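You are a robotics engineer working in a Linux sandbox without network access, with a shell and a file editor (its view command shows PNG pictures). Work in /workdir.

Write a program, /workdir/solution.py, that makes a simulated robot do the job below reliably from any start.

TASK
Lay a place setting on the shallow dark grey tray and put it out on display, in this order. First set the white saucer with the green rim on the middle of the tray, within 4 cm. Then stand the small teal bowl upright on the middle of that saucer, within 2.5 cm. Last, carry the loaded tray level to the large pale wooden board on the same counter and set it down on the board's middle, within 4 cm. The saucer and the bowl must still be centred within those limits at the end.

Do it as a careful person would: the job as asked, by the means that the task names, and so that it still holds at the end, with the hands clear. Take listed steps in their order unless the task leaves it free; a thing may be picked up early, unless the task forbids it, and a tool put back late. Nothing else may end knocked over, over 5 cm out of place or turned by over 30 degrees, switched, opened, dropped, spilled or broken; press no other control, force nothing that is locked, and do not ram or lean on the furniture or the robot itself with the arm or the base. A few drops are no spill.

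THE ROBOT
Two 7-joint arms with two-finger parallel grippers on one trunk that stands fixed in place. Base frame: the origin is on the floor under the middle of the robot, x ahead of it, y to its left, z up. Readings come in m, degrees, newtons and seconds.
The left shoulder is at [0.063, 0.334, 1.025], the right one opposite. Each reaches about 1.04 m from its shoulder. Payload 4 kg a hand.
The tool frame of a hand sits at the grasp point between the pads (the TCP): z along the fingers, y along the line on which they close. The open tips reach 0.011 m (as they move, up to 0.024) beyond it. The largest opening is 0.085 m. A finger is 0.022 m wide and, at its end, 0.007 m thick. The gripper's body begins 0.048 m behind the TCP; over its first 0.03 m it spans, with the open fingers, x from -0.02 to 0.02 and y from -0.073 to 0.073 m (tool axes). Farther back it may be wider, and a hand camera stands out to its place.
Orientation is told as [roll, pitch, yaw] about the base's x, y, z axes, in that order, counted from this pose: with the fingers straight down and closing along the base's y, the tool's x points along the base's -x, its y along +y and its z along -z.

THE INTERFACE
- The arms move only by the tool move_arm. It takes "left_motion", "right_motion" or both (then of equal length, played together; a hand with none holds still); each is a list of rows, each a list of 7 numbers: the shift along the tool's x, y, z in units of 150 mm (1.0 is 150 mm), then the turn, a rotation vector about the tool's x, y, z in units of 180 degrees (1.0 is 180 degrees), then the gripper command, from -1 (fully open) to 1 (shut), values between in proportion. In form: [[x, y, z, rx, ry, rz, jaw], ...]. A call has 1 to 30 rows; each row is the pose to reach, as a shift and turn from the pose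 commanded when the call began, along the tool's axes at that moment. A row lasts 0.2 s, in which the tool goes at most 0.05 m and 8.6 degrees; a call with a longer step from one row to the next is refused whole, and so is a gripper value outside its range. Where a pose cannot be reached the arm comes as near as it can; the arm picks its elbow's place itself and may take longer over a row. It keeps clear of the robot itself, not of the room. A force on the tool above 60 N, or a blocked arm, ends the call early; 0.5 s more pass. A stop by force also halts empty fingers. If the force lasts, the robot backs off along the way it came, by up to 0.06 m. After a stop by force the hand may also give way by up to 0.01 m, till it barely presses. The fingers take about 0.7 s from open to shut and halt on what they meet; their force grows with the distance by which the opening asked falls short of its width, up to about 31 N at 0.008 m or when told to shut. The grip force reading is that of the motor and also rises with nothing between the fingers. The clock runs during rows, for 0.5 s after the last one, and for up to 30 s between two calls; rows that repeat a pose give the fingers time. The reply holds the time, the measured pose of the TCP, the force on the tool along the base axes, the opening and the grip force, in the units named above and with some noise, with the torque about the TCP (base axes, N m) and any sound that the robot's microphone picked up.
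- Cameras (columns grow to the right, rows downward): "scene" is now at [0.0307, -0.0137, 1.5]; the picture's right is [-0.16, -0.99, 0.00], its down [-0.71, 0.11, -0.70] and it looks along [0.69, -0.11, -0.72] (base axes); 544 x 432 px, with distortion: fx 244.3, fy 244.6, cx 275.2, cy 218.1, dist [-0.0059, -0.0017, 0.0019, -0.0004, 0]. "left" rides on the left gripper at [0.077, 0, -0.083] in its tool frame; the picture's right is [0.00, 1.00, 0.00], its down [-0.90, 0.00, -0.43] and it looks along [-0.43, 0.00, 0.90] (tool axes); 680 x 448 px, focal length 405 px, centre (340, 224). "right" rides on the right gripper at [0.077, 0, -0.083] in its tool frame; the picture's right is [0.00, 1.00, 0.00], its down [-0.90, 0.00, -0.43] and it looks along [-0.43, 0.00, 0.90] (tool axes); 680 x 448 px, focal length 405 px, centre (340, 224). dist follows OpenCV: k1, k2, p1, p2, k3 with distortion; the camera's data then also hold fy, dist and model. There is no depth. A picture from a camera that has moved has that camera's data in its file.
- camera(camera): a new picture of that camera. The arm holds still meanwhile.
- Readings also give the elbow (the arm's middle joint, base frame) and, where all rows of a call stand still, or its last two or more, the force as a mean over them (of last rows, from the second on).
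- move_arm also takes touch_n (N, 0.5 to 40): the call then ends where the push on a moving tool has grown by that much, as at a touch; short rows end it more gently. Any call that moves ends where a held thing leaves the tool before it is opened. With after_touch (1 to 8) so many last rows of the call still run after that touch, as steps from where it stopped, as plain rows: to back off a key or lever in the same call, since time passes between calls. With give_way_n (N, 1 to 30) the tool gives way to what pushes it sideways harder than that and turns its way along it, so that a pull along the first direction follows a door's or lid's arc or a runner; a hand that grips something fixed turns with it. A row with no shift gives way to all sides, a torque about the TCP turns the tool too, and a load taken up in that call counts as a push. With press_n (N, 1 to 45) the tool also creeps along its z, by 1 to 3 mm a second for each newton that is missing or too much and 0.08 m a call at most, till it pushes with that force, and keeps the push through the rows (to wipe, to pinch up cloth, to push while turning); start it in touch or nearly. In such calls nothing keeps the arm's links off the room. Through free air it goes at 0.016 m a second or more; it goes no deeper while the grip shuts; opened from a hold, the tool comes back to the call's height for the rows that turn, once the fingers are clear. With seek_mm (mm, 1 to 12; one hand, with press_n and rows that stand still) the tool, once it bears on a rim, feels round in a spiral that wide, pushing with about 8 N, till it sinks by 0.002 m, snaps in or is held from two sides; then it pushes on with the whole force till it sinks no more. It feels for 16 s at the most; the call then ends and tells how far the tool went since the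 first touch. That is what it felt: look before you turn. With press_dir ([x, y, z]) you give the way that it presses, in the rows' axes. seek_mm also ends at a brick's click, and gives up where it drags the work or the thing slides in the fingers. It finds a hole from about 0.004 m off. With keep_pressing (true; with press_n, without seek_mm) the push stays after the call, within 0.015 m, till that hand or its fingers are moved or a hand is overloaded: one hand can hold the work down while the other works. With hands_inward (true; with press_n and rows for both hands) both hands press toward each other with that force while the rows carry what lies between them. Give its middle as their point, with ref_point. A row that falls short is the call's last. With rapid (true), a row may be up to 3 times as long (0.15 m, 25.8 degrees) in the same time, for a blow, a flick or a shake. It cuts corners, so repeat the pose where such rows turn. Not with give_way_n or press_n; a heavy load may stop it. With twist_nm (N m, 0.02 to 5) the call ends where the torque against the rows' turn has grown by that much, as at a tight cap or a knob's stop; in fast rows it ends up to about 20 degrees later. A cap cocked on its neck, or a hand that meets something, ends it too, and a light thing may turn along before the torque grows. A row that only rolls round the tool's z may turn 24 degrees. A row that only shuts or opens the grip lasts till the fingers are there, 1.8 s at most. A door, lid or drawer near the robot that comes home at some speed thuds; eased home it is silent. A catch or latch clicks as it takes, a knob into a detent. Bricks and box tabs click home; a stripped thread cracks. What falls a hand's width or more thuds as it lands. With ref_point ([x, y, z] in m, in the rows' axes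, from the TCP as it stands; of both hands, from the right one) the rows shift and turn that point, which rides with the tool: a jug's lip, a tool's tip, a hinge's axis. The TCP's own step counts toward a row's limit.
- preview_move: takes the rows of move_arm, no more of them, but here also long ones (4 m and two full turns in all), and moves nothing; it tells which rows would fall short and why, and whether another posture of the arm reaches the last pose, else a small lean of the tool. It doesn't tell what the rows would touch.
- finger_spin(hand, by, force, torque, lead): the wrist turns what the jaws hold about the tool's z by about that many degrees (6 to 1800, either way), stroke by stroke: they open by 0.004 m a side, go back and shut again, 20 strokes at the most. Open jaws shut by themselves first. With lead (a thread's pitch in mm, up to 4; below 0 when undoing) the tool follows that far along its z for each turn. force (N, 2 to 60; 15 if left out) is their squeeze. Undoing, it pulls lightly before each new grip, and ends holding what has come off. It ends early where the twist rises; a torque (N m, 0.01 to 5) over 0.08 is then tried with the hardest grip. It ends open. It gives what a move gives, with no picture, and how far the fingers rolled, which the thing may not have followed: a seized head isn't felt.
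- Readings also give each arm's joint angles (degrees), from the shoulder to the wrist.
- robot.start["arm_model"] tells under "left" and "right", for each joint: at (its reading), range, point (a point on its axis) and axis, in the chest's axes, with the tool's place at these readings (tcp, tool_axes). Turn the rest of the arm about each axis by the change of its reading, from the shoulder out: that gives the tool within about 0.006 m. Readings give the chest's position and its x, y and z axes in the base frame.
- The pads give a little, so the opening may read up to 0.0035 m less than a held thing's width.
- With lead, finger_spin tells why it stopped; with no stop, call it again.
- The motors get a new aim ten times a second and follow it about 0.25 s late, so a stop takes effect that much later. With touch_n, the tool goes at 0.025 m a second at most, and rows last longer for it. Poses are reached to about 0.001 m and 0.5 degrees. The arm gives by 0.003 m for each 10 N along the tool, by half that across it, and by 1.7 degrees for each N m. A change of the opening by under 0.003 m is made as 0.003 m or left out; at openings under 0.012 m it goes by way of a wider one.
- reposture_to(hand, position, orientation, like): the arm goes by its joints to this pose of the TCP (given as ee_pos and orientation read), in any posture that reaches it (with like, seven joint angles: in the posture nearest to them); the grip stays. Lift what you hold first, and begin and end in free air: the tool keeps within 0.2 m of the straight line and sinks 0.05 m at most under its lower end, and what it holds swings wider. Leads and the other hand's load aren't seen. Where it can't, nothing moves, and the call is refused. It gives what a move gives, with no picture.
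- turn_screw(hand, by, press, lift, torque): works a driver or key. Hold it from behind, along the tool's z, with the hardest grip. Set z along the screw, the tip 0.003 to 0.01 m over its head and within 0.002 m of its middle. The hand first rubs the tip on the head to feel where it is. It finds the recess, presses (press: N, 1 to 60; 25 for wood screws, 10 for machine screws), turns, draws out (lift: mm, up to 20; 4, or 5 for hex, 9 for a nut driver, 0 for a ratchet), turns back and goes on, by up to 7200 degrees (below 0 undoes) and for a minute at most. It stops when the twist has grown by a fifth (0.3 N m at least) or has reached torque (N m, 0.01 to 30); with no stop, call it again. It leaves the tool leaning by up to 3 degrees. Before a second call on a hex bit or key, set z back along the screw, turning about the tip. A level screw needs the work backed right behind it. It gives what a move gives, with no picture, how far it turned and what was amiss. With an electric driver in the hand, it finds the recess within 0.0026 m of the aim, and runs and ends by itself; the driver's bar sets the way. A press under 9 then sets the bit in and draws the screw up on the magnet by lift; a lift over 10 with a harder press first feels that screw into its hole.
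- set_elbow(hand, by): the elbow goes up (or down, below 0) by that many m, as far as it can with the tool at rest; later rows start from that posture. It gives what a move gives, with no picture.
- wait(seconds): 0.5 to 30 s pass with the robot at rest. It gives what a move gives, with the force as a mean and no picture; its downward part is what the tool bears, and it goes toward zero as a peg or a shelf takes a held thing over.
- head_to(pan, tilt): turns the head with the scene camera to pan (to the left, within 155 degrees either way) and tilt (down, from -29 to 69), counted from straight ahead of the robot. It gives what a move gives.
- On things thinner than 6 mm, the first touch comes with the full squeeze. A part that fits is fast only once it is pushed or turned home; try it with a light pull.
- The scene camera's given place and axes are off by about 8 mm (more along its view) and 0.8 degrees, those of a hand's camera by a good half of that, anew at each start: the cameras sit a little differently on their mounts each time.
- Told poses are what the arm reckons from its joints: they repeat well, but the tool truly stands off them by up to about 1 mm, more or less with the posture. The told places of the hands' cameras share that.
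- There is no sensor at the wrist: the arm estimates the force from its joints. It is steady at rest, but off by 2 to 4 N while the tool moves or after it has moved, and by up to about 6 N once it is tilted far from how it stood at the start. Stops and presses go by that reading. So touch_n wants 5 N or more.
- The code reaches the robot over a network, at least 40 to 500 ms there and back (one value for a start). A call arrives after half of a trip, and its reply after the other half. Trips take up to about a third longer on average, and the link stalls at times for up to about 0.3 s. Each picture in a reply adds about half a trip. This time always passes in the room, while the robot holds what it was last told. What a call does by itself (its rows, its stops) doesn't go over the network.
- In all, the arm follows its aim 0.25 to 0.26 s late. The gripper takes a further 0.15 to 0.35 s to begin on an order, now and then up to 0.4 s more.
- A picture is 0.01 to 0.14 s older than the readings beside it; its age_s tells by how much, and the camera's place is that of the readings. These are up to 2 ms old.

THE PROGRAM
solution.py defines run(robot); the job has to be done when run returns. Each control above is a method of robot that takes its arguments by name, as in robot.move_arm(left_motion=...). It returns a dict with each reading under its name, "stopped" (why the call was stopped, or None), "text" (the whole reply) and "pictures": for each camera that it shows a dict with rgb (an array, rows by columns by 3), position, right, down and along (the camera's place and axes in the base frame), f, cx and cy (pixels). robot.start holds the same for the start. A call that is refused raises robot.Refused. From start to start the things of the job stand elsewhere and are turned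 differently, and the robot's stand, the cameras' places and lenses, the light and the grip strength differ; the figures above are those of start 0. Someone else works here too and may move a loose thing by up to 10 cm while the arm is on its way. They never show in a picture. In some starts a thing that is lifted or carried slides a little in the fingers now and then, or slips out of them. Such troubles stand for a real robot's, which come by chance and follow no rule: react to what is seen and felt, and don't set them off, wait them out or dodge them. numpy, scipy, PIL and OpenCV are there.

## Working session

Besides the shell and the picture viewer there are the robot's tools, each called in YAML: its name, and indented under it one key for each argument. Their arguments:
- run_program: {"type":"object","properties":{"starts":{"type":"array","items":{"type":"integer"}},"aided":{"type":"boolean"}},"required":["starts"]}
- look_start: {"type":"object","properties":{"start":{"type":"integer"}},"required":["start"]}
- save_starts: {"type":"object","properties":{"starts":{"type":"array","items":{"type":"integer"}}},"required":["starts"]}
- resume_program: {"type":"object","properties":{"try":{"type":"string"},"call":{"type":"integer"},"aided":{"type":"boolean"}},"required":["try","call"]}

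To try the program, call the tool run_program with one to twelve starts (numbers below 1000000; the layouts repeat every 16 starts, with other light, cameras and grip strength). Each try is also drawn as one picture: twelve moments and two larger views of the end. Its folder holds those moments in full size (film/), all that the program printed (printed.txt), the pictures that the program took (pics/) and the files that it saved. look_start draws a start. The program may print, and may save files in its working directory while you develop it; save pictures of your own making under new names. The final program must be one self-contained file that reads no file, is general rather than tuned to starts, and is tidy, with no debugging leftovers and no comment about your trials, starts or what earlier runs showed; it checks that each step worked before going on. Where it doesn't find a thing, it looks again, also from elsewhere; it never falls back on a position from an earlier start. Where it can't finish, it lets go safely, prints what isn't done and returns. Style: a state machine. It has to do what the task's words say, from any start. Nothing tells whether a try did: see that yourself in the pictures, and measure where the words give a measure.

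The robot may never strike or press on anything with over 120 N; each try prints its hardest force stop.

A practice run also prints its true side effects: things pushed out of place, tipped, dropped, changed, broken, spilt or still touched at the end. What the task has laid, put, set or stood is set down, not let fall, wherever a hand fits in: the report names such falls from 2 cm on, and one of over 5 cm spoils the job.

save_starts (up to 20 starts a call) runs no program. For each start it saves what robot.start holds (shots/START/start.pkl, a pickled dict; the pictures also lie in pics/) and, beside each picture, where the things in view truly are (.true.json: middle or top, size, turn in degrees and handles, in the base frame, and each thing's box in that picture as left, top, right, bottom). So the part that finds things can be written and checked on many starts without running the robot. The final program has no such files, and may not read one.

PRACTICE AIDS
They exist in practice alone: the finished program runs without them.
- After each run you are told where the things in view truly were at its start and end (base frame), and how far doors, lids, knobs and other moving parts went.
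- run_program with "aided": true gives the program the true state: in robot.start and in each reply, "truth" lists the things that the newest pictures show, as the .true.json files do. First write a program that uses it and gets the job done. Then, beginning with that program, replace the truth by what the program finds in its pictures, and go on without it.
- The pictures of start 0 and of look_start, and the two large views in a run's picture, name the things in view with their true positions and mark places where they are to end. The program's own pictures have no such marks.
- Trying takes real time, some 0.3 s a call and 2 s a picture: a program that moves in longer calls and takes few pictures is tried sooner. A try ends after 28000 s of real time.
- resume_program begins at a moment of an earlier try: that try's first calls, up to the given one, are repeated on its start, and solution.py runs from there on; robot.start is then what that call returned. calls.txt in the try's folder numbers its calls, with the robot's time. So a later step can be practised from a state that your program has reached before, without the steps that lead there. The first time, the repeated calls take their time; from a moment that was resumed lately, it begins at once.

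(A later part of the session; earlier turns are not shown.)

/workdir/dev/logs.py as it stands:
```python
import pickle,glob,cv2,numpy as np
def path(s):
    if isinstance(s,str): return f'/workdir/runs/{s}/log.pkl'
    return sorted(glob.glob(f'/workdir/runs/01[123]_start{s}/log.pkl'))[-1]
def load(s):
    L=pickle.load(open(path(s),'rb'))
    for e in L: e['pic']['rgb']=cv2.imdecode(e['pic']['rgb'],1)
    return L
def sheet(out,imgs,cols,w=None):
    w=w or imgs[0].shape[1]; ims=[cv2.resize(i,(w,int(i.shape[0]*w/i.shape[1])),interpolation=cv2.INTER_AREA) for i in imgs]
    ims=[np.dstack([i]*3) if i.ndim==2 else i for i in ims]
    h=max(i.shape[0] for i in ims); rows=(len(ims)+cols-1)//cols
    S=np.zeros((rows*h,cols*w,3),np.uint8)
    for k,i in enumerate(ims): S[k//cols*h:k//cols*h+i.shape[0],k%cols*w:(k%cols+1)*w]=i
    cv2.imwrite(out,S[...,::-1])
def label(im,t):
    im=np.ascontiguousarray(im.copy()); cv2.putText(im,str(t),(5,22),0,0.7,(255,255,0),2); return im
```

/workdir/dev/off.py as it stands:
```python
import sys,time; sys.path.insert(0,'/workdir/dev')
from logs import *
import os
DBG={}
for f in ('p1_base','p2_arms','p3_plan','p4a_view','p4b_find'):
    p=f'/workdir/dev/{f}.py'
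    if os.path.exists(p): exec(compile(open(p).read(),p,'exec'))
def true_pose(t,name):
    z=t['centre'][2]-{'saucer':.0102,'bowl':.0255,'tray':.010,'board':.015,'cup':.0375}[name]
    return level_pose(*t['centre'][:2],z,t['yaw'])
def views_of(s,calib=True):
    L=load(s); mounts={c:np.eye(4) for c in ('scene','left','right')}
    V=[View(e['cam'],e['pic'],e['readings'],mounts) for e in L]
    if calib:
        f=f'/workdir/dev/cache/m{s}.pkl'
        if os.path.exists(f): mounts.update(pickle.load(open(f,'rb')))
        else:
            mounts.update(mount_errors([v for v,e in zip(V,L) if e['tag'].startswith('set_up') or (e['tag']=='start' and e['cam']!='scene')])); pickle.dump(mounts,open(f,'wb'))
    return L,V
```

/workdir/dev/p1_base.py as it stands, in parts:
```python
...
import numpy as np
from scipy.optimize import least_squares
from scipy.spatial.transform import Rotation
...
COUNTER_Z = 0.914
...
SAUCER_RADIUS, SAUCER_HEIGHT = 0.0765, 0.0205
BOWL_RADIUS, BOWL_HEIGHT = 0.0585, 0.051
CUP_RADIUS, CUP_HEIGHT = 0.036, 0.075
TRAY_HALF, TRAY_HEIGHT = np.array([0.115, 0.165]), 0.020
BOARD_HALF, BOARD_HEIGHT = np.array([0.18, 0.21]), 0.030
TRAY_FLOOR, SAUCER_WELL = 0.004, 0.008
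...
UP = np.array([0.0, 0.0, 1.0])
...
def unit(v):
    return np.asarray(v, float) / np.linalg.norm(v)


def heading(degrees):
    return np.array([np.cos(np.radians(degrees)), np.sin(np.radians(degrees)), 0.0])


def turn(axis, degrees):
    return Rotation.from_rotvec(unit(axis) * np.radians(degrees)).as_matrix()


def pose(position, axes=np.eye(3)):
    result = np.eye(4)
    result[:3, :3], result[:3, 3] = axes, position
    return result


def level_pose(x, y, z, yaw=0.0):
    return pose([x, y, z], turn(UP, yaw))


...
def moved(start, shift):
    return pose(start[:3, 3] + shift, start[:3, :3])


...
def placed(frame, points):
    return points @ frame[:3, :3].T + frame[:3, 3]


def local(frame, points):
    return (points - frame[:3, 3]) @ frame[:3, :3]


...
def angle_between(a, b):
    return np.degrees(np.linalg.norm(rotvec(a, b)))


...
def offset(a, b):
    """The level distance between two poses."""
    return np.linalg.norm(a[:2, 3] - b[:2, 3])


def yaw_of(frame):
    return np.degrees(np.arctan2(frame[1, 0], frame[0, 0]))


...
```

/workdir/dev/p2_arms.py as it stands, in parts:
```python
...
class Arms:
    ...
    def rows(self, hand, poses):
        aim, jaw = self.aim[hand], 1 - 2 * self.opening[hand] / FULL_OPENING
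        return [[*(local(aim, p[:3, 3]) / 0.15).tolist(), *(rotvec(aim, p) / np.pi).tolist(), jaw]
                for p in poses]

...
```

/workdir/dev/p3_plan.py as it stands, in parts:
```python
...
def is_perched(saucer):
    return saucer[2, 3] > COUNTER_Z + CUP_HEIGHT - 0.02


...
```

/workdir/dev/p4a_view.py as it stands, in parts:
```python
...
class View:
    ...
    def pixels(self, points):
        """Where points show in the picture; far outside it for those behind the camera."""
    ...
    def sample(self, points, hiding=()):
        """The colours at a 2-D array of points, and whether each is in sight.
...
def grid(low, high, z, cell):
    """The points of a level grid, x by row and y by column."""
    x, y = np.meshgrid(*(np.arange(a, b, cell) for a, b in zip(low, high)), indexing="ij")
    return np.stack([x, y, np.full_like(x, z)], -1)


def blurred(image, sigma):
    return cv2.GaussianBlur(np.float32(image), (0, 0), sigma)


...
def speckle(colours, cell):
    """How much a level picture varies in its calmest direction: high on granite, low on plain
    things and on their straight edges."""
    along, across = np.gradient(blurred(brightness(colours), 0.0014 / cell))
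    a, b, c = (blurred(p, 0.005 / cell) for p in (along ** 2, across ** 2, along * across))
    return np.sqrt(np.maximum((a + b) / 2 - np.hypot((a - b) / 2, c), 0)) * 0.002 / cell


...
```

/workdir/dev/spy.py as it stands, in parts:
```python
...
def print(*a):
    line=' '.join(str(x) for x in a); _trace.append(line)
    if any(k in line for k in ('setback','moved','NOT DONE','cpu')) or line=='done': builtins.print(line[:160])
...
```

```bash
cd /workdir/dev; cat > e2.py <<'E'
from off import *
def rect(half,z,n=120):
    pts=[];nr=[]
    for a in (0,90,180,270):
        h=heading(a); t=heading(a+90); k=a//90%2
        for u in np.arange(-half[1-k],half[1-k],0.002): pts.append(h*half[k]+t*u+UP*z); nr.append(h)
    return np.array(pts),np.array(nr)
def circ(r,z):
    nr=np.array([heading(a) for a in np.arange(0,360,1.5)]); return nr*r+UP*z,nr
name=sys.argv[1]; rows=[]
off=np.arange(-0.025,0.0251,0.0005)
for s,idx in eval(sys.argv[2]):
    L,V=views_of(s)
    for i in idx:
        T=true_pose(L[i]['truth'][name],name)
        p,n={'tray':rect(TRAY_HALF,.02),'board':rect(BOARD_HALF,.03),'saucer':circ(.0765,.0205),'bowl':circ(.0585,.051)}[name]
        c,seen=V[i].sample(placed(T,p[None]+off[:,None,None]*n[None]))
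        c=np.uint8(np.clip(c*(1.6 if name=='tray' else 1),0,255)); c[~seen]=c[~seen]//3+np.uint8([0,0,70]); c[50,::12]=(255,0,0)
        c=cv2.resize(c,(840 if name in('tray','board') else 420,101)); cv2.putText(c,f'{s}:{i}{L[i]["cam"][0]}',(2,12),0,.45,(255,255,0),1); c[-2:]=255
        rows.append(c)
sheet('../pics/a.png',rows,2 if name in('tray','board') else 4)
E
python3 e2.py tray "[(10,[4,6,8,12,16,23,24,25,26,30]),(4,[4,8,12,16,23,24,25,26]),(15,[7,9,12,16,23,24])]"
```

```text
(no output)
```

View /workdir/pics/a.png

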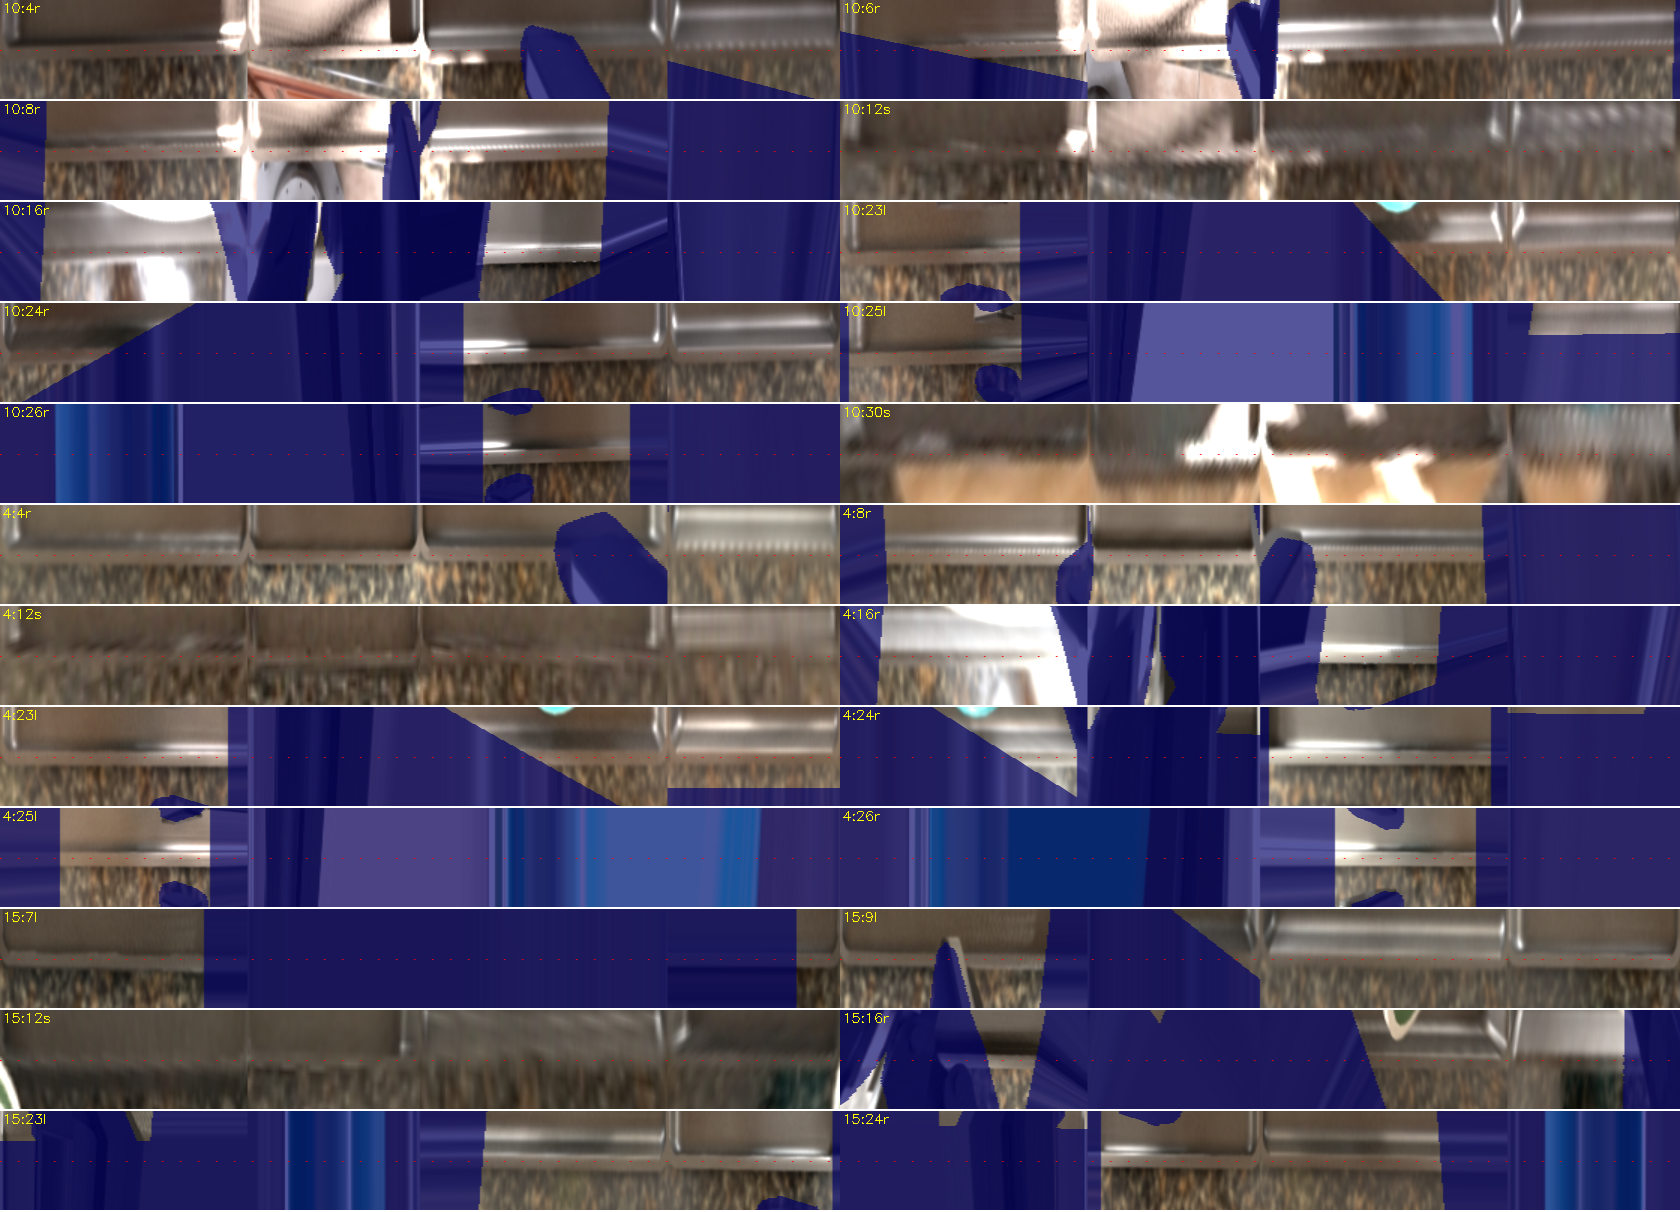

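```bash
cd /workdir/dev; python3 e2.py saucer "[(10,[2,3,7,12,13,14,17,21,22,24,25,30]),(4,[7,12,13,14,17,21,22,30])]"; cp ../pics/a.png ../pics/a1.png; python3 e2.py bowl "[(10,[5,9,12,18,19,22,24,30]),(9,[12,17,18,19])]"; cp ../pics/a.png ../pics/a2.png;  python3 e2.py board "[(10,[6,12,27,28,29,30]),(4,[12,27,28,29])]"; python3 -c "
import cv2,numpy as np
cv2.imwrite('../pics/a.png',np.vstack([cv2.imread('../pics/'+f) for f in ('a1.png','a2.png','a.png')]))"
```

```text
(no output)
```

View /workdir/pics/a.png

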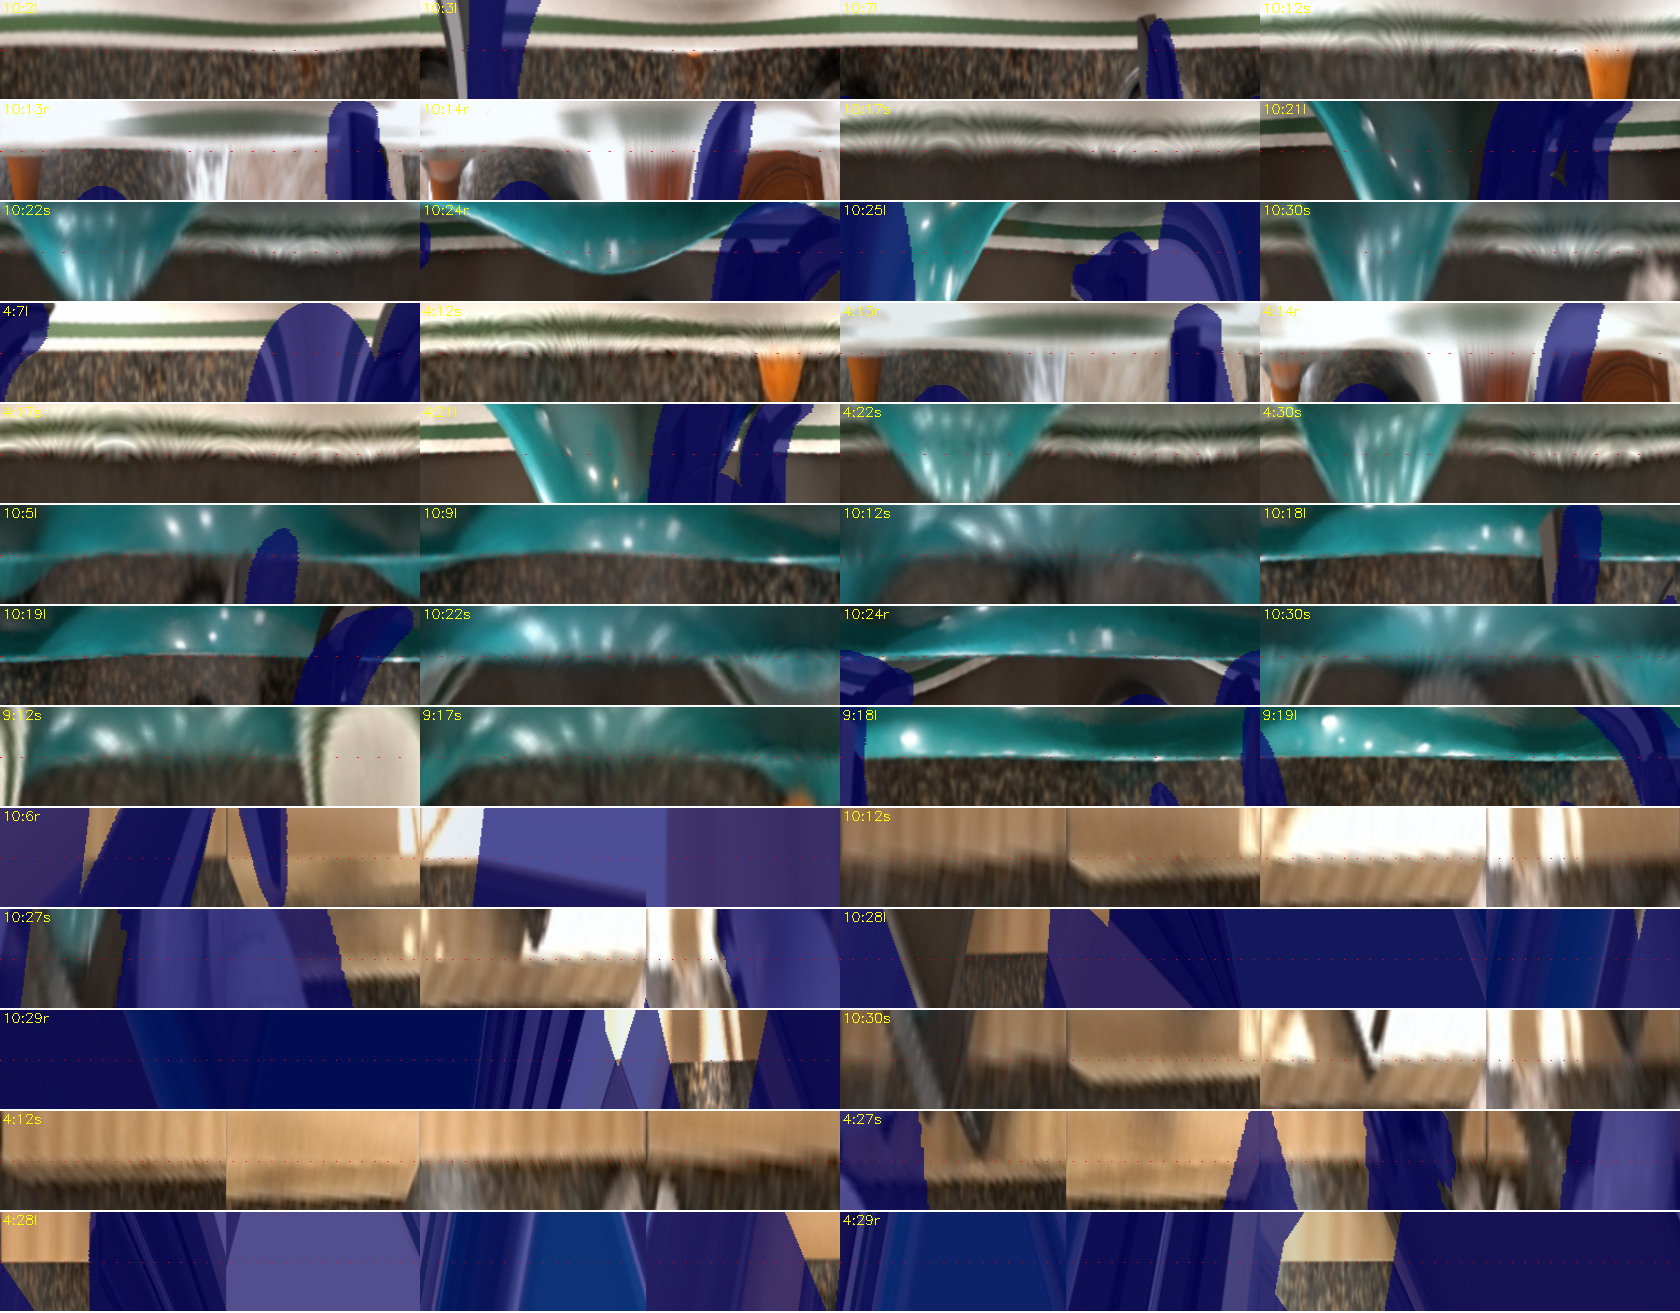

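```bash
cd /workdir/dev; sed -i 's/^from scipy.optimize import least_squares/from scipy.ndimage import gaussian_filter1d\nfrom scipy.optimize import least_squares, linprog/' p1_base.py
cat > p4b_find.py <<'E'
def counter_front(views, cell=0.004):
    """The x at which the dark granite begins."""
    points = grid((0.18, -0.3), (0.62, 0.6), COUNTER_Z, cell)
    granite = total = 1e-6
    for view in views:
        colours, seen = view.sample(points)
        grey = np.ptp(cv2.blur(colours, (5, 1)), axis=-1) < 45
        granite += (seen & grey & (speckle(colours, cell) > 0.01)).sum(1)
        total += seen.sum(1)
    return points[gaussian_filter1d(granite / total, 3, order=1).argmax(), 0, 0]


# ---------------------------------------------------------------------------- finding things

def rings(*profile):
    return np.array([heading(a) * radius + UP * z for radius, z in profile for a in range(0, 360, 6)])


def slabs(*profile):
    return np.array([[*(half * signs), z] for half, z in profile for signs in product((1, -1), repeat=2)])


# The corners of each thing's convex hull, in the order in which things can rest on each other.
CORNERS = {
    "board": slabs((BOARD_HALF, BOARD_HEIGHT), (BOARD_HALF, 0)),
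    "tray": slabs((TRAY_HALF + 0.004, TRAY_HEIGHT), (TRAY_HALF - 0.003, 0)),
    "cup": rings((CUP_RADIUS, CUP_HEIGHT), (0.028, 0)),
    "saucer": rings((SAUCER_RADIUS - 0.001, SAUCER_HEIGHT), (0.048, 0)),
    "bowl": rings((BOWL_RADIUS, BOWL_HEIGHT), (0.053, 0.03), (0.042, 0.011), (0.03, 0)),
}
SQUARED = {"board": BOARD_HALF, "tray": TRAY_HALF}


def top_of(name):
    return CORNERS[name][0, 2]


def surface(name, points):
    """The height of a thing's upper side at points in its frame; far down where it isn't."""
    if name in SQUARED:
        inside = (SQUARED[name] - np.abs(points[:, :2])).min(1)
        height = np.where(inside > 0.006, TRAY_FLOOR, TRAY_HEIGHT) if name == "tray" else BOARD_HEIGHT
        return np.where(inside > 0, height, -1.0)
    return np.interp(np.hypot(*points[:, :2].T), [0.048, SAUCER_RADIUS], [SAUCER_WELL, SAUCER_HEIGHT], right=-1)


def seated(name, frame, below):
    """The pose in which a thing rests, at this place and yaw, on the counter and the things below."""
    if name == "saucer" and is_perched(frame):
        return frame
    flat = level_pose(*frame[:2, 3], COUNTER_Z, yaw_of(frame))
    half = SQUARED.get(name, CORNERS[name][-1:, 0].repeat(2)) - 0.006
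    foot = grid(-half, half + 1e-6, 0.0, half.min() / 12).reshape(-1, 3)
    if name not in SQUARED:
        foot = foot[np.hypot(*foot[:, :2].T) <= half[0]]
    ground = np.zeros(len(foot))
    for other in {"board", "tray", "saucer"} & set(below):
        if not is_perched(below[other]):
            there = local(below[other], placed(flat, foot))
            ground = np.maximum(ground, surface(other, there) - there[:, 2])
    lowest = linprog([1, 0, 0], -np.column_stack([np.ones(len(foot)), foot[:, :2]]), -ground,
                     bounds=[(0, None), (-0.5, 0.5), (-0.5, 0.5)])
    height, slope_x, slope_y = lowest.x
    return flat @ pose(UP * height, Rotation.from_rotvec([slope_y, -slope_x, 0]).as_matrix())


def ramp(values, low, high):
    return np.clip((values - low) / (high - low), 0, 1)


def likeness(name, colours, roughness):
    """A measure that is higher by about one on a thing than next to it."""
    red, green, blue = np.moveaxis(colours + 12, -1, 0)
    chroma = np.ptp(colours, axis=-1)
    if name == "bowl":
        return ramp((np.minimum(green, blue) - red - np.abs(green - blue) / 2) / green, 0.04, 0.24)
    if name == "cup":
        return ramp((green - blue) / green, 0.35, 0.55) * ramp(red / green, 1.25, 1.5) * ramp(red, 70, 110)
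    if name == "board":
        wooden = ramp(green - blue, 15, 30) * ramp(green / red, 0.58, 0.68) * ramp(green, 70, 110)
        return np.maximum(wooden, 0.8 * ramp(green, 225, 255))
    if name == "saucer":
        return np.log(np.minimum(green, blue)) / 0.7
    return -np.log(roughness + 0.004 + 0.04 * ramp(chroma, 45, 75)) / 0.9


def sightings(name, views, z, low, high, cell=0.003):
    """Level poses at height z where the pictures best match a thing seen from above."""
    points = grid(np.subtract(low, 0.25), np.add(high, 0.25), z + top_of(name) - 0.004, cell)
    evidence = count = 1e-6
    for view in views:
        colours, seen = view.sample(points)
        if name == "saucer":
            red, green, blue = np.moveaxis(colours + 12, -1, 0)
            trait = np.clip((green - np.maximum(red, blue)) / green, -0.1, 0.2)
        else:
            trait = likeness(name, colours, speckle(colours, cell))
        around = blurred(trait * seen, 0.04 / cell) / (blurred(seen, 0.04 / cell) + 1e-6)
        evidence, count = evidence + (trait - around) * seen, count + seen
    evidence = np.float32(evidence / np.sqrt(np.maximum(count, 1)))
    reach = np.ceil(np.hypot(*CORNERS[name][0, :2]) / cell + 9) * cell
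    stencil = grid((-reach, -reach), (reach + cell / 2, reach + cell / 2), 0.0, cell)
    allowed = np.all((points[..., :2] > low) & (points[..., :2] < high), axis=-1)
    found = []
    for yaw in range(0, 180, 5) if name in SQUARED else [0]:
        if name in SQUARED:
            depth = (SQUARED[name] - np.abs(stencil @ turn(UP, yaw))[..., :2]).min(-1)
        else:
            depth = CORNERS[name][0, 0] - np.linalg.norm(stencil, axis=-1)
        if name == "saucer":
            on, off = np.abs(depth - 0.0095) < 0.004, np.abs(np.abs(depth - 0.0095) - 0.008) < 0.003
        else:
            on, off = (depth > 0) & (depth < 0.03), (depth < 0) & (depth > -0.024)
        match = cv2.filter2D(evidence, -1, np.float32(on / on.sum() - off / off.sum()))
        for _ in range(2):
            best = np.unravel_index(np.where(allowed, match, -np.inf).argmax(), match.shape)
            found.append((match[best], level_pose(*points[best][:2], z, yaw)))
            cv2.circle(match, (int(best[1]), int(best[0])), int(0.04 / cell), -9, -1)
    distinct = []
    for _, frame in sorted(found, key=lambda item: -item[0]):
        if all(offset(frame, other) > 0.03 or angle_between(frame, other) % 165 > 20 for other in distinct):
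            distinct.append(frame)
    return distinct[:3]


def outline(view, name, frame, spacing=0.002):
    """Points and outward normals of a thing's silhouette, cast on the level of its top."""
    eye, z = view.eye[:3, 3], placed(frame, UP * top_of(name))[2]
    rays = placed(frame, CORNERS[name]) - eye
    cast = eye + rays * (z - eye[2]) / np.minimum(rays[:, 2:], -0.005)
    hull = cast[cv2.convexHull(np.float32(cast[:, :2]), returnPoints=False)[:, 0]]
    sides = np.roll(hull, -1, axis=0) - hull
    lengths = np.linalg.norm(sides, axis=1)
    ends = np.cumsum(lengths)
    marks = np.arange(0, ends[-1], spacing)
    side = np.searchsorted(ends, marks, side="right")
    along = sides[side] / lengths[side, None]
    return hull[side] + along * (marks - (ends - lengths)[side])[:, None], np.cross(along, UP)


OFFSETS = np.arange(-45, 46) * 0.001


def edge_table(view, name, frame, hiding):
    """For each point of a thing's outline, how much each offset outward looks like its edge.

    Returns the table, the points' weights, and how a shift (x, y, yaw) of the thing moves them.
    """
    points, normals = outline(view, name, frame)
    colours, seen = view.sample(points[:, None] + normals[:, None] * OFFSETS[:, None], hiding)
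    lengthwise = gaussian_filter1d(np.log(colours + 12), 1.0, axis=0, order=1, mode="wrap")
    roughness = np.sqrt(gaussian_filter1d((lengthwise ** 2).mean(-1), 4, axis=0, mode="wrap"))
    trait = likeness(name, colours, roughness)
    table = sum(np.clip(-gaussian_filter1d(trait, sigma, axis=1, order=1) * sigma * 2.5, -0.3, 1) / 2
                for sigma in (1.3, 3.0))
    seen = cv2.erode(np.uint8(seen), np.ones((5, 9), np.uint8)) > 0
    sharpness = np.linalg.norm(view.pixels(points + normals * 0.001) - view.pixels(points), axis=1)
    weights = seen[:, len(OFFSETS) // 2] * np.clip(sharpness, 0.2, 1.0)
    levers = np.cross(points - frame[:3, 3], normals)[:, 2]
    return np.where(seen, table, 0), weights, np.column_stack([normals[:, :2], levers])


def fit(name, views, frame, below, hiding):
    """Draws a guessed pose onto the thing's edges.

    Returns the pose, the share of the outline in sight that fits, and that outline's length.
    """
    views = [view for view in views if view.eye[2, 3] > frame[2, 3] + top_of(name) + 0.03]
    if not views:
        return frame, 0.0, 0.0
    for reach, step in ((0.028, 0.004), (0.016, 0.002), (0.006, 0.001), (0.002, 0.0005)):
        table, weights, moves = (np.concatenate(part) for part in
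                                 zip(*(edge_table(view, name, frame, hiding) for view in views)))
        table, weights, moves = table[weights > 0], weights[weights > 0], moves[weights > 0]
        if len(weights) < 20:
            return frame, 0.0, 0.0
        steps = np.arange(-reach, reach + step / 2, step)
        shifts = np.array(list(product(steps, steps, steps[np.abs(steps) < 0.017] / 0.17 if name in SQUARED else [0])))
        columns = np.clip(np.round(shifts @ moves.T * 1000).astype(int) + len(OFFSETS) // 2, 0, len(OFFSETS) - 1)
        smooth = gaussian_filter1d(table, step * 400, axis=1)
        scores = smooth[np.arange(len(table)), columns] @ weights / weights.sum()
        best = np.argmax(scores - 1.0 * np.linalg.norm(shifts * [1, 1, 0.17], axis=1))
        x, y, yaw = shifts[best]
        frame = pose(frame[:3, 3] + [x, y, 0], turn(UP, np.degrees(yaw)) @ frame[:3, :3])
        frame = seated(name, frame, below)
    return frame, scores[best], len(weights) * 0.002


E
cat > e3.py <<'E'
from off import *
np.set_printoptions(precision=1,suppress=True,linewidth=200)
import collections
R=collections.defaultdict(list); rng=np.random.default_rng(0)
order=list(CORNERS)
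def hid(name,T): return [placed(T[n],CORNERS[n]) for n in order[order.index(name)+1:] if n in T and (n!='cup') and (offset(T[n],T[name])<0.15 or is_perched(T[n]))]+([placed(T['saucer'],CORNERS['saucer'])] if name=='bowl' and is_perched(T['saucer']) else [])
for s in range(16):
    L,V=views_of(s)
    print(s,'front %.3f'%(counter_front([v for v in V[1:11]])-(L[0]['truth']['saucer']['centre'][0]-.12)),end=' ')
    for i,(e,v) in enumerate(zip(L,V)):
        tag=e['tag']; T={n:true_pose(t,n) for n,t in e['truth'].items()}
        if tag.startswith('look'): names=order
        elif tag.startswith('take'): names=[tag.split(':')[1]]
        elif tag.startswith('carry'): names=[{'saucer':'tray','bowl':'saucer','tray':'board'}[tag.split(':')[1]]]
        else: continue
        for n in names:
            if n not in T: continue
            g=moved(T[n],[*rng.normal(0,.004,2),0]); vs=[v]; key=(tag,n,'scene' if e['cam']=='scene' else 'hand')
            if tag=='take_tray:tray':
                if e['cam']=='right': continue
                vs=V[i:i+2]
            if tag.startswith('take'): key+=(round(v.eye[2,3]-T[n][2,3]>(.2 if n!='saucer' else .1)),)
            below={k:T[k] for k in order[:order.index(n)] if k in T}
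            f,sc,ln=fit(n,vs,g,below,hid(n,T))
            R[key].append([*(f[:3,3]-T[n][:3,3])*1000,((yaw_of(f)-yaw_of(T[n])+90)%180-90),sc,ln,s])
print()
for k,a in sorted(R.items()):
    a=np.array(a); d=np.hypot(a[:,0],a[:,1])
    print(k,len(a),'mean',a[:,:3].mean(0),'rms %.1f max %.1f(s%d) yaw %.1f'%(np.sqrt((d**2).mean()),d.max(),a[d.argmax(),6],abs(a[:,3]).max()),'score %.2f..%.2f..%.2f len %.2f..%.2f'%(a[:,4].min(),np.median(a[:,4]),a[:,4].max(),a[:,5].min(),a[:,5].max()))
E
time python3 e3.py
```

```text
0 front 0.000 Traceback (most recent call last):
  File "/workdir/dev/e3.py", line 22, in <module>
    if tag.startswith('take'): key+=(round(v.eye[2,3]-T[n][2,3]>(.2 if n!='saucer' else .1)),)
                                     ~~~~~^^^^^^^^^^^^^^^^^^^^^^^^^^^^^^^^^^^^^^^^^^^^^^^^^^
TypeError: type numpy.bool doesn't define __round__ method

real	0m1.545s
user	0m1.934s
sys	0m0.224s
```

```bash
cd /workdir/dev; sed -i 's/key+=(round(v.eye/key+=(int(v.eye/' e3.py; time python3 e3.py
```

```text
0 front 0.000 1 front 0.000 2 front -0.002 3 front 0.002 4 front 0.008 5 front 0.000 6 front -0.006 7 front 0.004 8 front 0.002 9 front 0.000 10 front -0.004 11 front 0.002 12 front -0.004 13 front 0.004 14 front -0.004 15 front 0.006 
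('carry_dish:bowl', 'saucer', 'hand') 16 mean [-0.4  0.   0.2] rms 1.3 max 3.6(s6) yaw 0.0 score 0.99..1.00..1.00 len 0.11..0.17
('carry_dish:bowl', 'saucer', 'scene') 16 mean [-3.2  1.1  0.2] rms 5.4 max 10.7(s10) yaw 0.0 score 0.00..0.97..1.00 len 0.00..0.33
('carry_dish:saucer', 'tray', 'hand') 16 mean [-3.3  0.9  0. ] rms 11.8 max 26.9(s1) yaw 3.0 score 0.32..0.85..0.98 len 0.10..0.25
('carry_dish:saucer', 'tray', 'scene') 16 mean [0.5 0.  0. ] rms 1.3 max 2.8(s13) yaw 1.0 score 0.46..0.67..0.83 len 0.81..1.04
('carry_tray:tray', 'board', 'hand') 32 mean [-1.6  0.2  0. ] rms 11.6 max 34.1(s0) yaw 2.0 score 0.20..0.94..0.97 len 0.05..0.30
('carry_tray:tray', 'board', 'scene') 16 mean [-0.7 -0.6  0. ] rms 3.0 max 7.3(s0) yaw 1.5 score 0.41..0.69..0.82 len 0.41..1.04
('look:None', 'board', 'scene') 16 mean [-0.9 -0.7  0. ] rms 2.5 max 5.5(s0) yaw 0.5 score 0.41..0.62..0.85 len 1.58..1.60
('look:None', 'bowl', 'scene') 16 mean [-3.2 -1.8 -0.5] rms 5.1 max 10.0(s6) yaw 0.0 score 0.46..0.55..0.66 len 0.22..0.44
('look:None', 'cup', 'scene') 16 mean [-4.2 -4.  -0.5] rms 6.4 max 8.7(s1) yaw 0.0 score 0.54..0.61..0.73 len 0.09..0.12
('look:None', 'saucer', 'scene') 16 mean [-1.3 -0.8  0. ] rms 1.9 max 3.1(s9) yaw 0.0 score 0.76..0.93..0.97 len 0.34..0.48
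('look:None', 'tray', 'scene') 16 mean [0.5 0.  0. ] rms 1.6 max 3.0(s13) yaw 0.7 score 0.45..0.65..0.81 len 1.07..1.16
('look:bowl', 'board', 'scene') 19 mean [-1.  -0.6  0. ] rms 2.7 max 5.8(s0) yaw 0.5 score 0.42..0.58..0.84 len 1.58..1.60
('look:bowl', 'bowl', 'scene') 19 mean [ 1.5 -0.7 -0.7] rms 5.5 max 11.6(s12) yaw 0.0 score 0.41..0.50..0.62 len 0.39..0.43
('look:bowl', 'cup', 'scene') 19 mean [-3.1 -4.3 -0.5] rms 5.5 max 7.7(s13) yaw 0.0 score 0.40..0.54..0.64 len 0.32..0.34
('look:bowl', 'saucer', 'scene') 19 mean [-3.6 -0.   0.2] rms 4.0 max 6.9(s11) yaw 0.0 score 0.71..0.96..1.00 len 0.29..0.48
('look:bowl', 'tray', 'scene') 19 mean [ 0.6 -0.1  0. ] rms 1.5 max 3.4(s13) yaw 0.7 score 0.45..0.66..0.83 len 1.08..1.16
('look:saucer', 'board', 'scene') 16 mean [-1.  -0.5  0. ] rms 2.7 max 6.5(s0) yaw 0.5 score 0.42..0.63..0.85 len 1.58..1.60
('look:saucer', 'bowl', 'scene') 16 mean [-4.2 -1.6 -0.5] rms 5.4 max 9.5(s6) yaw 0.0 score 0.42..0.52..0.65 len 0.40..0.44
('look:saucer', 'cup', 'scene') 16 mean [-3.1 -4.1 -0.5] rms 5.5 max 8.5(s13) yaw 0.0 score 0.40..0.54..0.64 len 0.28..0.34
('look:saucer', 'saucer', 'scene') 16 mean [-1.4 -0.   0.2] rms 1.9 max 3.7(s11) yaw 0.0 score 0.71..0.91..0.99 len 0.48..0.48
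('look:saucer', 'tray', 'scene') 16 mean [0.3 0.  0. ] rms 1.8 max 4.8(s6) yaw 1.0 score 0.44..0.64..0.82 len 1.15..1.17
('look:tray', 'board', 'scene') 18 mean [-1.1 -0.4  0. ] rms 2.6 max 6.0(s0) yaw 0.3 score 0.45..0.62..0.78 len 1.34..1.60
('look:tray', 'bowl', 'scene') 18 mean [ 3.4 -3.  -0.7] rms 5.7 max 10.5(s10) yaw 0.0 score 0.42..0.53..0.63 len 0.39..0.43
('look:tray', 'cup', 'scene') 18 mean [-2.8 -4.2 -0.5] rms 5.4 max 7.5(s13) yaw 0.0 score 0.40..0.54..0.64 len 0.32..0.34
('look:tray', 'saucer', 'scene') 18 mean [-3.6  2.7  0.2] rms 5.0 max 9.5(s11) yaw 0.0 score 0.82..0.93..0.99 len 0.29..0.31
('look:tray', 'tray', 'scene') 18 mean [-0.9  3.   0. ] rms 9.9 max 21.2(s15) yaw 7.2 score 0.20..0.38..0.71 len 1.07..1.17
('take_dish:bowl', 'bowl', 'hand', 0) 15 mean [-0.1 -0.8 -0.5] rms 2.0 max 3.8(s0) yaw 0.0 score 0.64..0.82..0.93 len 0.22..0.30
('take_dish:bowl', 'bowl', 'hand', 1) 23 mean [ 0.1 -1.1 -0.5] rms 2.2 max 4.0(s6) yaw 0.0 score 0.53..0.72..0.93 len 0.24..0.33
('take_dish:saucer', 'saucer', 'hand', 0) 16 mean [-0.   1.5  0. ] rms 3.1 max 8.6(s0) yaw 0.0 score 0.45..0.56..0.72 len 0.42..0.44
('take_dish:saucer', 'saucer', 'hand', 1) 16 mean [0.1 1.  0. ] rms 2.4 max 4.9(s11) yaw 0.0 score 0.51..0.60..0.69 len 0.34..0.42
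('take_tray:tray', 'tray', 'hand', 0) 18 mean [ 0.7 -0.   0. ] rms 8.1 max 20.3(s2) yaw 1.2 score 0.73..0.98..1.00 len 0.36..0.75
('take_tray:tray', 'tray', 'hand', 1) 18 mean [ 0.1 -0.1  0. ] rms 1.1 max 2.0(s12) yaw 0.8 score 0.71..0.89..0.96 len 0.74..1.26
real	0m47.849s
user	1m22.532s
sys	0m0.872s
```

```bash
cd /workdir/dev; python3 - <<'E'
p='p4b_find.py'; t=open(p).read()
a=t.index('def likeness'); b=t.index('def sightings')
t=t[:a]+'''def likeness(name, colours, roughness):
    """A measure that is higher by one or more on a thing than next to it."""
    red, green, blue = np.moveaxis(colours + 12, -1, 0)
    if name == "bowl":
        return np.maximum(np.minimum(green, blue) - red - np.abs(green - blue) / 2, -10) / 35
    if name == "cup":
        return ramp((green - blue) / green, 0.25, 0.45) * np.maximum(red - blue - 30, 0) / 100
    if name == "board":
        return np.minimum(green, 200) / 70 * (0.5 + 0.5 * np.maximum(ramp(green - blue, 0, 15), green > 235))
    if name == "saucer":
        return np.sqrt(np.minimum(green, blue)) / 4
    return -np.log(roughness + 0.004 + 0.04 * ramp(np.ptp(colours, axis=-1), 45, 75)) / 0.9


'''+t[b:]
t=t.replace('''    trait = likeness(name, colours, roughness)
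    table = sum(np.clip(-gaussian_filter1d(trait, sigma, axis=1, order=1) * sigma * 2.5, -0.3, 1) / 2
                for sigma in (1.3, 3.0))
''','''    table = falling_edges(likeness(name, colours, roughness))
    if name == "tray" and frame[2, 3] > COUNTER_Z + 0.005:
        table = np.maximum(table, falling_edges(-likeness("board", colours, roughness)))
''')
t=t.replace('def edge_table(','''def falling_edges(strip):
    steps = [-gaussian_filter1d(strip, sigma, axis=1, order=1) * sigma * 2.5 for sigma in (1.3, 3.0)]
    return np.maximum(np.tanh(np.mean(steps, axis=0)), -0.3)


def edge_table(''')
open(p,'w').write(t)
E
sed -i "s/print(s,'front.*/pass/" e3.py; time python3 e3.py | cut -c1-170
```

```text
('carry_dish:bowl', 'saucer', 'hand') 16 mean [-0.6  0.1  0.2] rms 1.2 max 3.1(s6) yaw 0.0 score 0.88..0.91..0.95 len 0.11..0.17
('carry_dish:bowl', 'saucer', 'scene') 16 mean [-2.8  1.   0.2] rms 5.1 max 10.7(s10) yaw 0.0 score 0.00..0.79..0.90 len 0.00..0.33
('carry_dish:saucer', 'tray', 'hand') 16 mean [-2.1  0.9  0. ] rms 12.9 max 26.9(s1) yaw 3.0 score 0.30..0.79..0.90 len 0.10..0.25
('carry_dish:saucer', 'tray', 'scene') 16 mean [0.6 0.1 0. ] rms 1.3 max 2.8(s13) yaw 0.8 score 0.41..0.59..0.73 len 0.81..1.04
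('carry_tray:tray', 'board', 'hand') 32 mean [-2.7  0.3  0. ] rms 10.7 max 26.8(s3) yaw 2.0 score 0.30..0.82..0.90 len 0.06..0.30
('carry_tray:tray', 'board', 'scene') 16 mean [-0.1 -0.2  0. ] rms 1.9 max 3.5(s0) yaw 0.7 score 0.52..0.70..0.79 len 0.41..1.02
('look:None', 'board', 'scene') 16 mean [-0.1 -0.2  0. ] rms 1.9 max 4.1(s11) yaw 0.7 score 0.52..0.68..0.78 len 1.58..1.60
('look:None', 'bowl', 'scene') 16 mean [ 0.7  0.3 -0.5] rms 1.9 max 3.5(s0) yaw 0.0 score 0.53..0.67..0.75 len 0.22..0.44
('look:None', 'cup', 'scene') 16 mean [-3.6 -2.2 -0.5] rms 4.5 max 6.7(s0) yaw 0.0 score 0.56..0.63..0.74 len 0.08..0.12
('look:None', 'saucer', 'scene') 16 mean [-1.4 -0.8  0. ] rms 2.0 max 3.1(s9) yaw 0.0 score 0.71..0.81..0.85 len 0.34..0.48
('look:None', 'tray', 'scene') 16 mean [0.7 0.  0. ] rms 1.6 max 3.9(s13) yaw 0.7 score 0.39..0.56..0.71 len 1.07..1.16
('look:bowl', 'board', 'scene') 19 mean [-0.1 -0.2  0. ] rms 1.9 max 4.0(s11) yaw 0.7 score 0.53..0.69..0.78 len 1.58..1.60
('look:bowl', 'bowl', 'scene') 19 mean [ 2.3  0.4 -0.7] rms 2.9 max 4.3(s13) yaw 0.0 score 0.56..0.66..0.78 len 0.39..0.43
('look:bowl', 'cup', 'scene') 19 mean [-1.9 -1.7 -0.5] rms 2.9 max 4.1(s6) yaw 0.0 score 0.59..0.66..0.72 len 0.30..0.34
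('look:bowl', 'saucer', 'scene') 19 mean [-3.3  0.   0.2] rms 3.7 max 6.9(s11) yaw 0.0 score 0.66..0.77..0.88 len 0.29..0.48
('look:bowl', 'tray', 'scene') 19 mean [ 0.7 -0.1  0. ] rms 1.6 max 3.4(s13) yaw 0.5 score 0.39..0.57..0.72 len 1.08..1.16
('look:saucer', 'board', 'scene') 16 mean [-0.  -0.2  0. ] rms 1.8 max 3.9(s11) yaw 0.7 score 0.54..0.69..0.78 len 1.58..1.60
('look:saucer', 'bowl', 'scene') 16 mean [ 0.6  0.4 -0.5] rms 1.9 max 3.8(s0) yaw 0.0 score 0.54..0.68..0.79 len 0.40..0.44
('look:saucer', 'cup', 'scene') 16 mean [-1.8 -1.5 -0.5] rms 2.6 max 4.1(s6) yaw 0.0 score 0.59..0.65..0.72 len 0.28..0.34
('look:saucer', 'saucer', 'scene') 16 mean [-1.5  0.1  0.2] rms 1.9 max 3.7(s11) yaw 0.0 score 0.66..0.80..0.88 len 0.48..0.48
('look:saucer', 'tray', 'scene') 16 mean [0.2 0.  0. ] rms 1.8 max 4.8(s6) yaw 0.7 score 0.39..0.55..0.72 len 1.15..1.17
('look:tray', 'board', 'scene') 18 mean [-0.  -0.1  0. ] rms 1.9 max 4.3(s11) yaw 0.5 score 0.55..0.67..0.74 len 1.35..1.60
('look:tray', 'bowl', 'scene') 18 mean [ 3.  -1.7 -0.7] rms 4.3 max 8.3(s3) yaw 0.0 score 0.56..0.69..0.80 len 0.39..0.43
('look:tray', 'cup', 'scene') 18 mean [-1.9 -1.5 -0.5] rms 2.7 max 4.3(s6) yaw 0.0 score 0.60..0.65..0.72 len 0.32..0.34
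('look:tray', 'saucer', 'scene') 18 mean [-3.4  2.4  0.2] rms 4.6 max 8.6(s11) yaw 0.0 score 0.65..0.75..0.84 len 0.29..0.31
('look:tray', 'tray', 'scene') 18 mean [1.6 0.7 0. ] rms 3.0 max 4.9(s11) yaw 1.5 score 0.35..0.49..0.64 len 1.07..1.17
('take_dish:bowl', 'bowl', 'hand', 0) 15 mean [-0.7 -0.2 -0.5] rms 1.6 max 2.6(s0) yaw 0.0 score 0.88..0.94..0.96 len 0.21..0.30
('take_dish:bowl', 'bowl', 'hand', 1) 23 mean [-1.2 -0.5 -0.5] rms 2.0 max 3.8(s6) yaw 0.0 score 0.82..0.93..0.97 len 0.23..0.32
('take_dish:saucer', 'saucer', 'hand', 0) 16 mean [-0.6  1.5  0. ] rms 2.8 max 5.7(s0) yaw 0.0 score 0.34..0.50..0.60 len 0.42..0.44
('take_dish:saucer', 'saucer', 'hand', 1) 16 mean [-0.1  1.2  0. ] rms 2.4 max 4.6(s11) yaw 0.0 score 0.47..0.56..0.63 len 0.34..0.42
('take_tray:tray', 'tray', 'hand', 0) 18 mean [ 0.1 -0.2  0. ] rms 8.1 max 21.3(s2) yaw 1.0 score 0.65..0.88..0.93 len 0.36..0.75
('take_tray:tray', 'tray', 'hand', 1) 18 mean [-0. -0.  0.] rms 1.0 max 2.0(s12) yaw 0.8 score 0.64..0.80..0.90 len 0.74..1.26
real	0m43.417s
user	1m16.543s
sys	0m0.956s
```

```bash
cd /workdir/dev; cat > e4.py <<'E'
from off import *
import collections
np.set_printoptions(precision=1,suppress=True,linewidth=200)
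if len(sys.argv)>1: exec(sys.argv[1])
R=collections.defaultdict(list)
for s in range(16):
    L,V=views_of(s)
    for i,(e,v) in enumerate(zip(L,V)):
        if not(e['tag'].startswith('look') or e['tag'].startswith('set_up')): continue
        T={n:true_pose(t,n) for n,t in e['truth'].items()}
        for n in ('saucer','bowl','tray','board','cup'):
            if n=='cup' and is_perched(T['saucer']): continue
            tb,w,mv=edge_table(v,n,T[n],[])
            d=unit((v.eye[:3,3]-T[n][:3,3])*[1,1,0])[:2]; c=mv[:,:2]@d
            k=tb[:,35:56].argmax(1); ok=(w>0)&(tb[:,35:56].max(1)>.4)
            for b,(lo,hi) in enumerate(((-1.1,-.7),(-.7,-.2),(-.2,.2),(.2,.7),(.7,1.1))):
                m=ok&(c>lo)&(c<=hi)
                if m.sum()>5: R[n,e['cam']=='scene',b].append(np.median(k[m]-10))
for n in ('saucer','bowl','tray','board','cup'):
    for sc in (False,True): print(n,'scene' if sc else 'hand ','far..near',np.array([np.mean(R[n,sc,b]) if R[n,sc,b] else np.nan for b in range(5)]))
E
python3 e4.py
```

```text
saucer hand  far..near [-0.5 -0.2 -0.3 -0.3  0.3]
saucer scene far..near [1.5 0.7 0.2 1.4 3.4]
bowl hand  far..near [-0.5 -0.1  0.3  1.  -0.3]
bowl scene far..near [ 0.3 -0.2  0.7  0.4 -3.8]
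tray hand  far..near [-0.3  0.2  0.1 -0.1 -0.3]
tray scene far..near [-1.8 -0.   0.3 -1.1 -1.1]
board hand  far..near [ nan -0.2 -0.   0.1 -0.5]
board scene far..near [ 0.2  0.4  nan  0.  -0.1]
cup hand  far..near [nan nan nan nan nan]
cup scene far..near [-1.5 -1.7  0.6  2.4  2.9]
```

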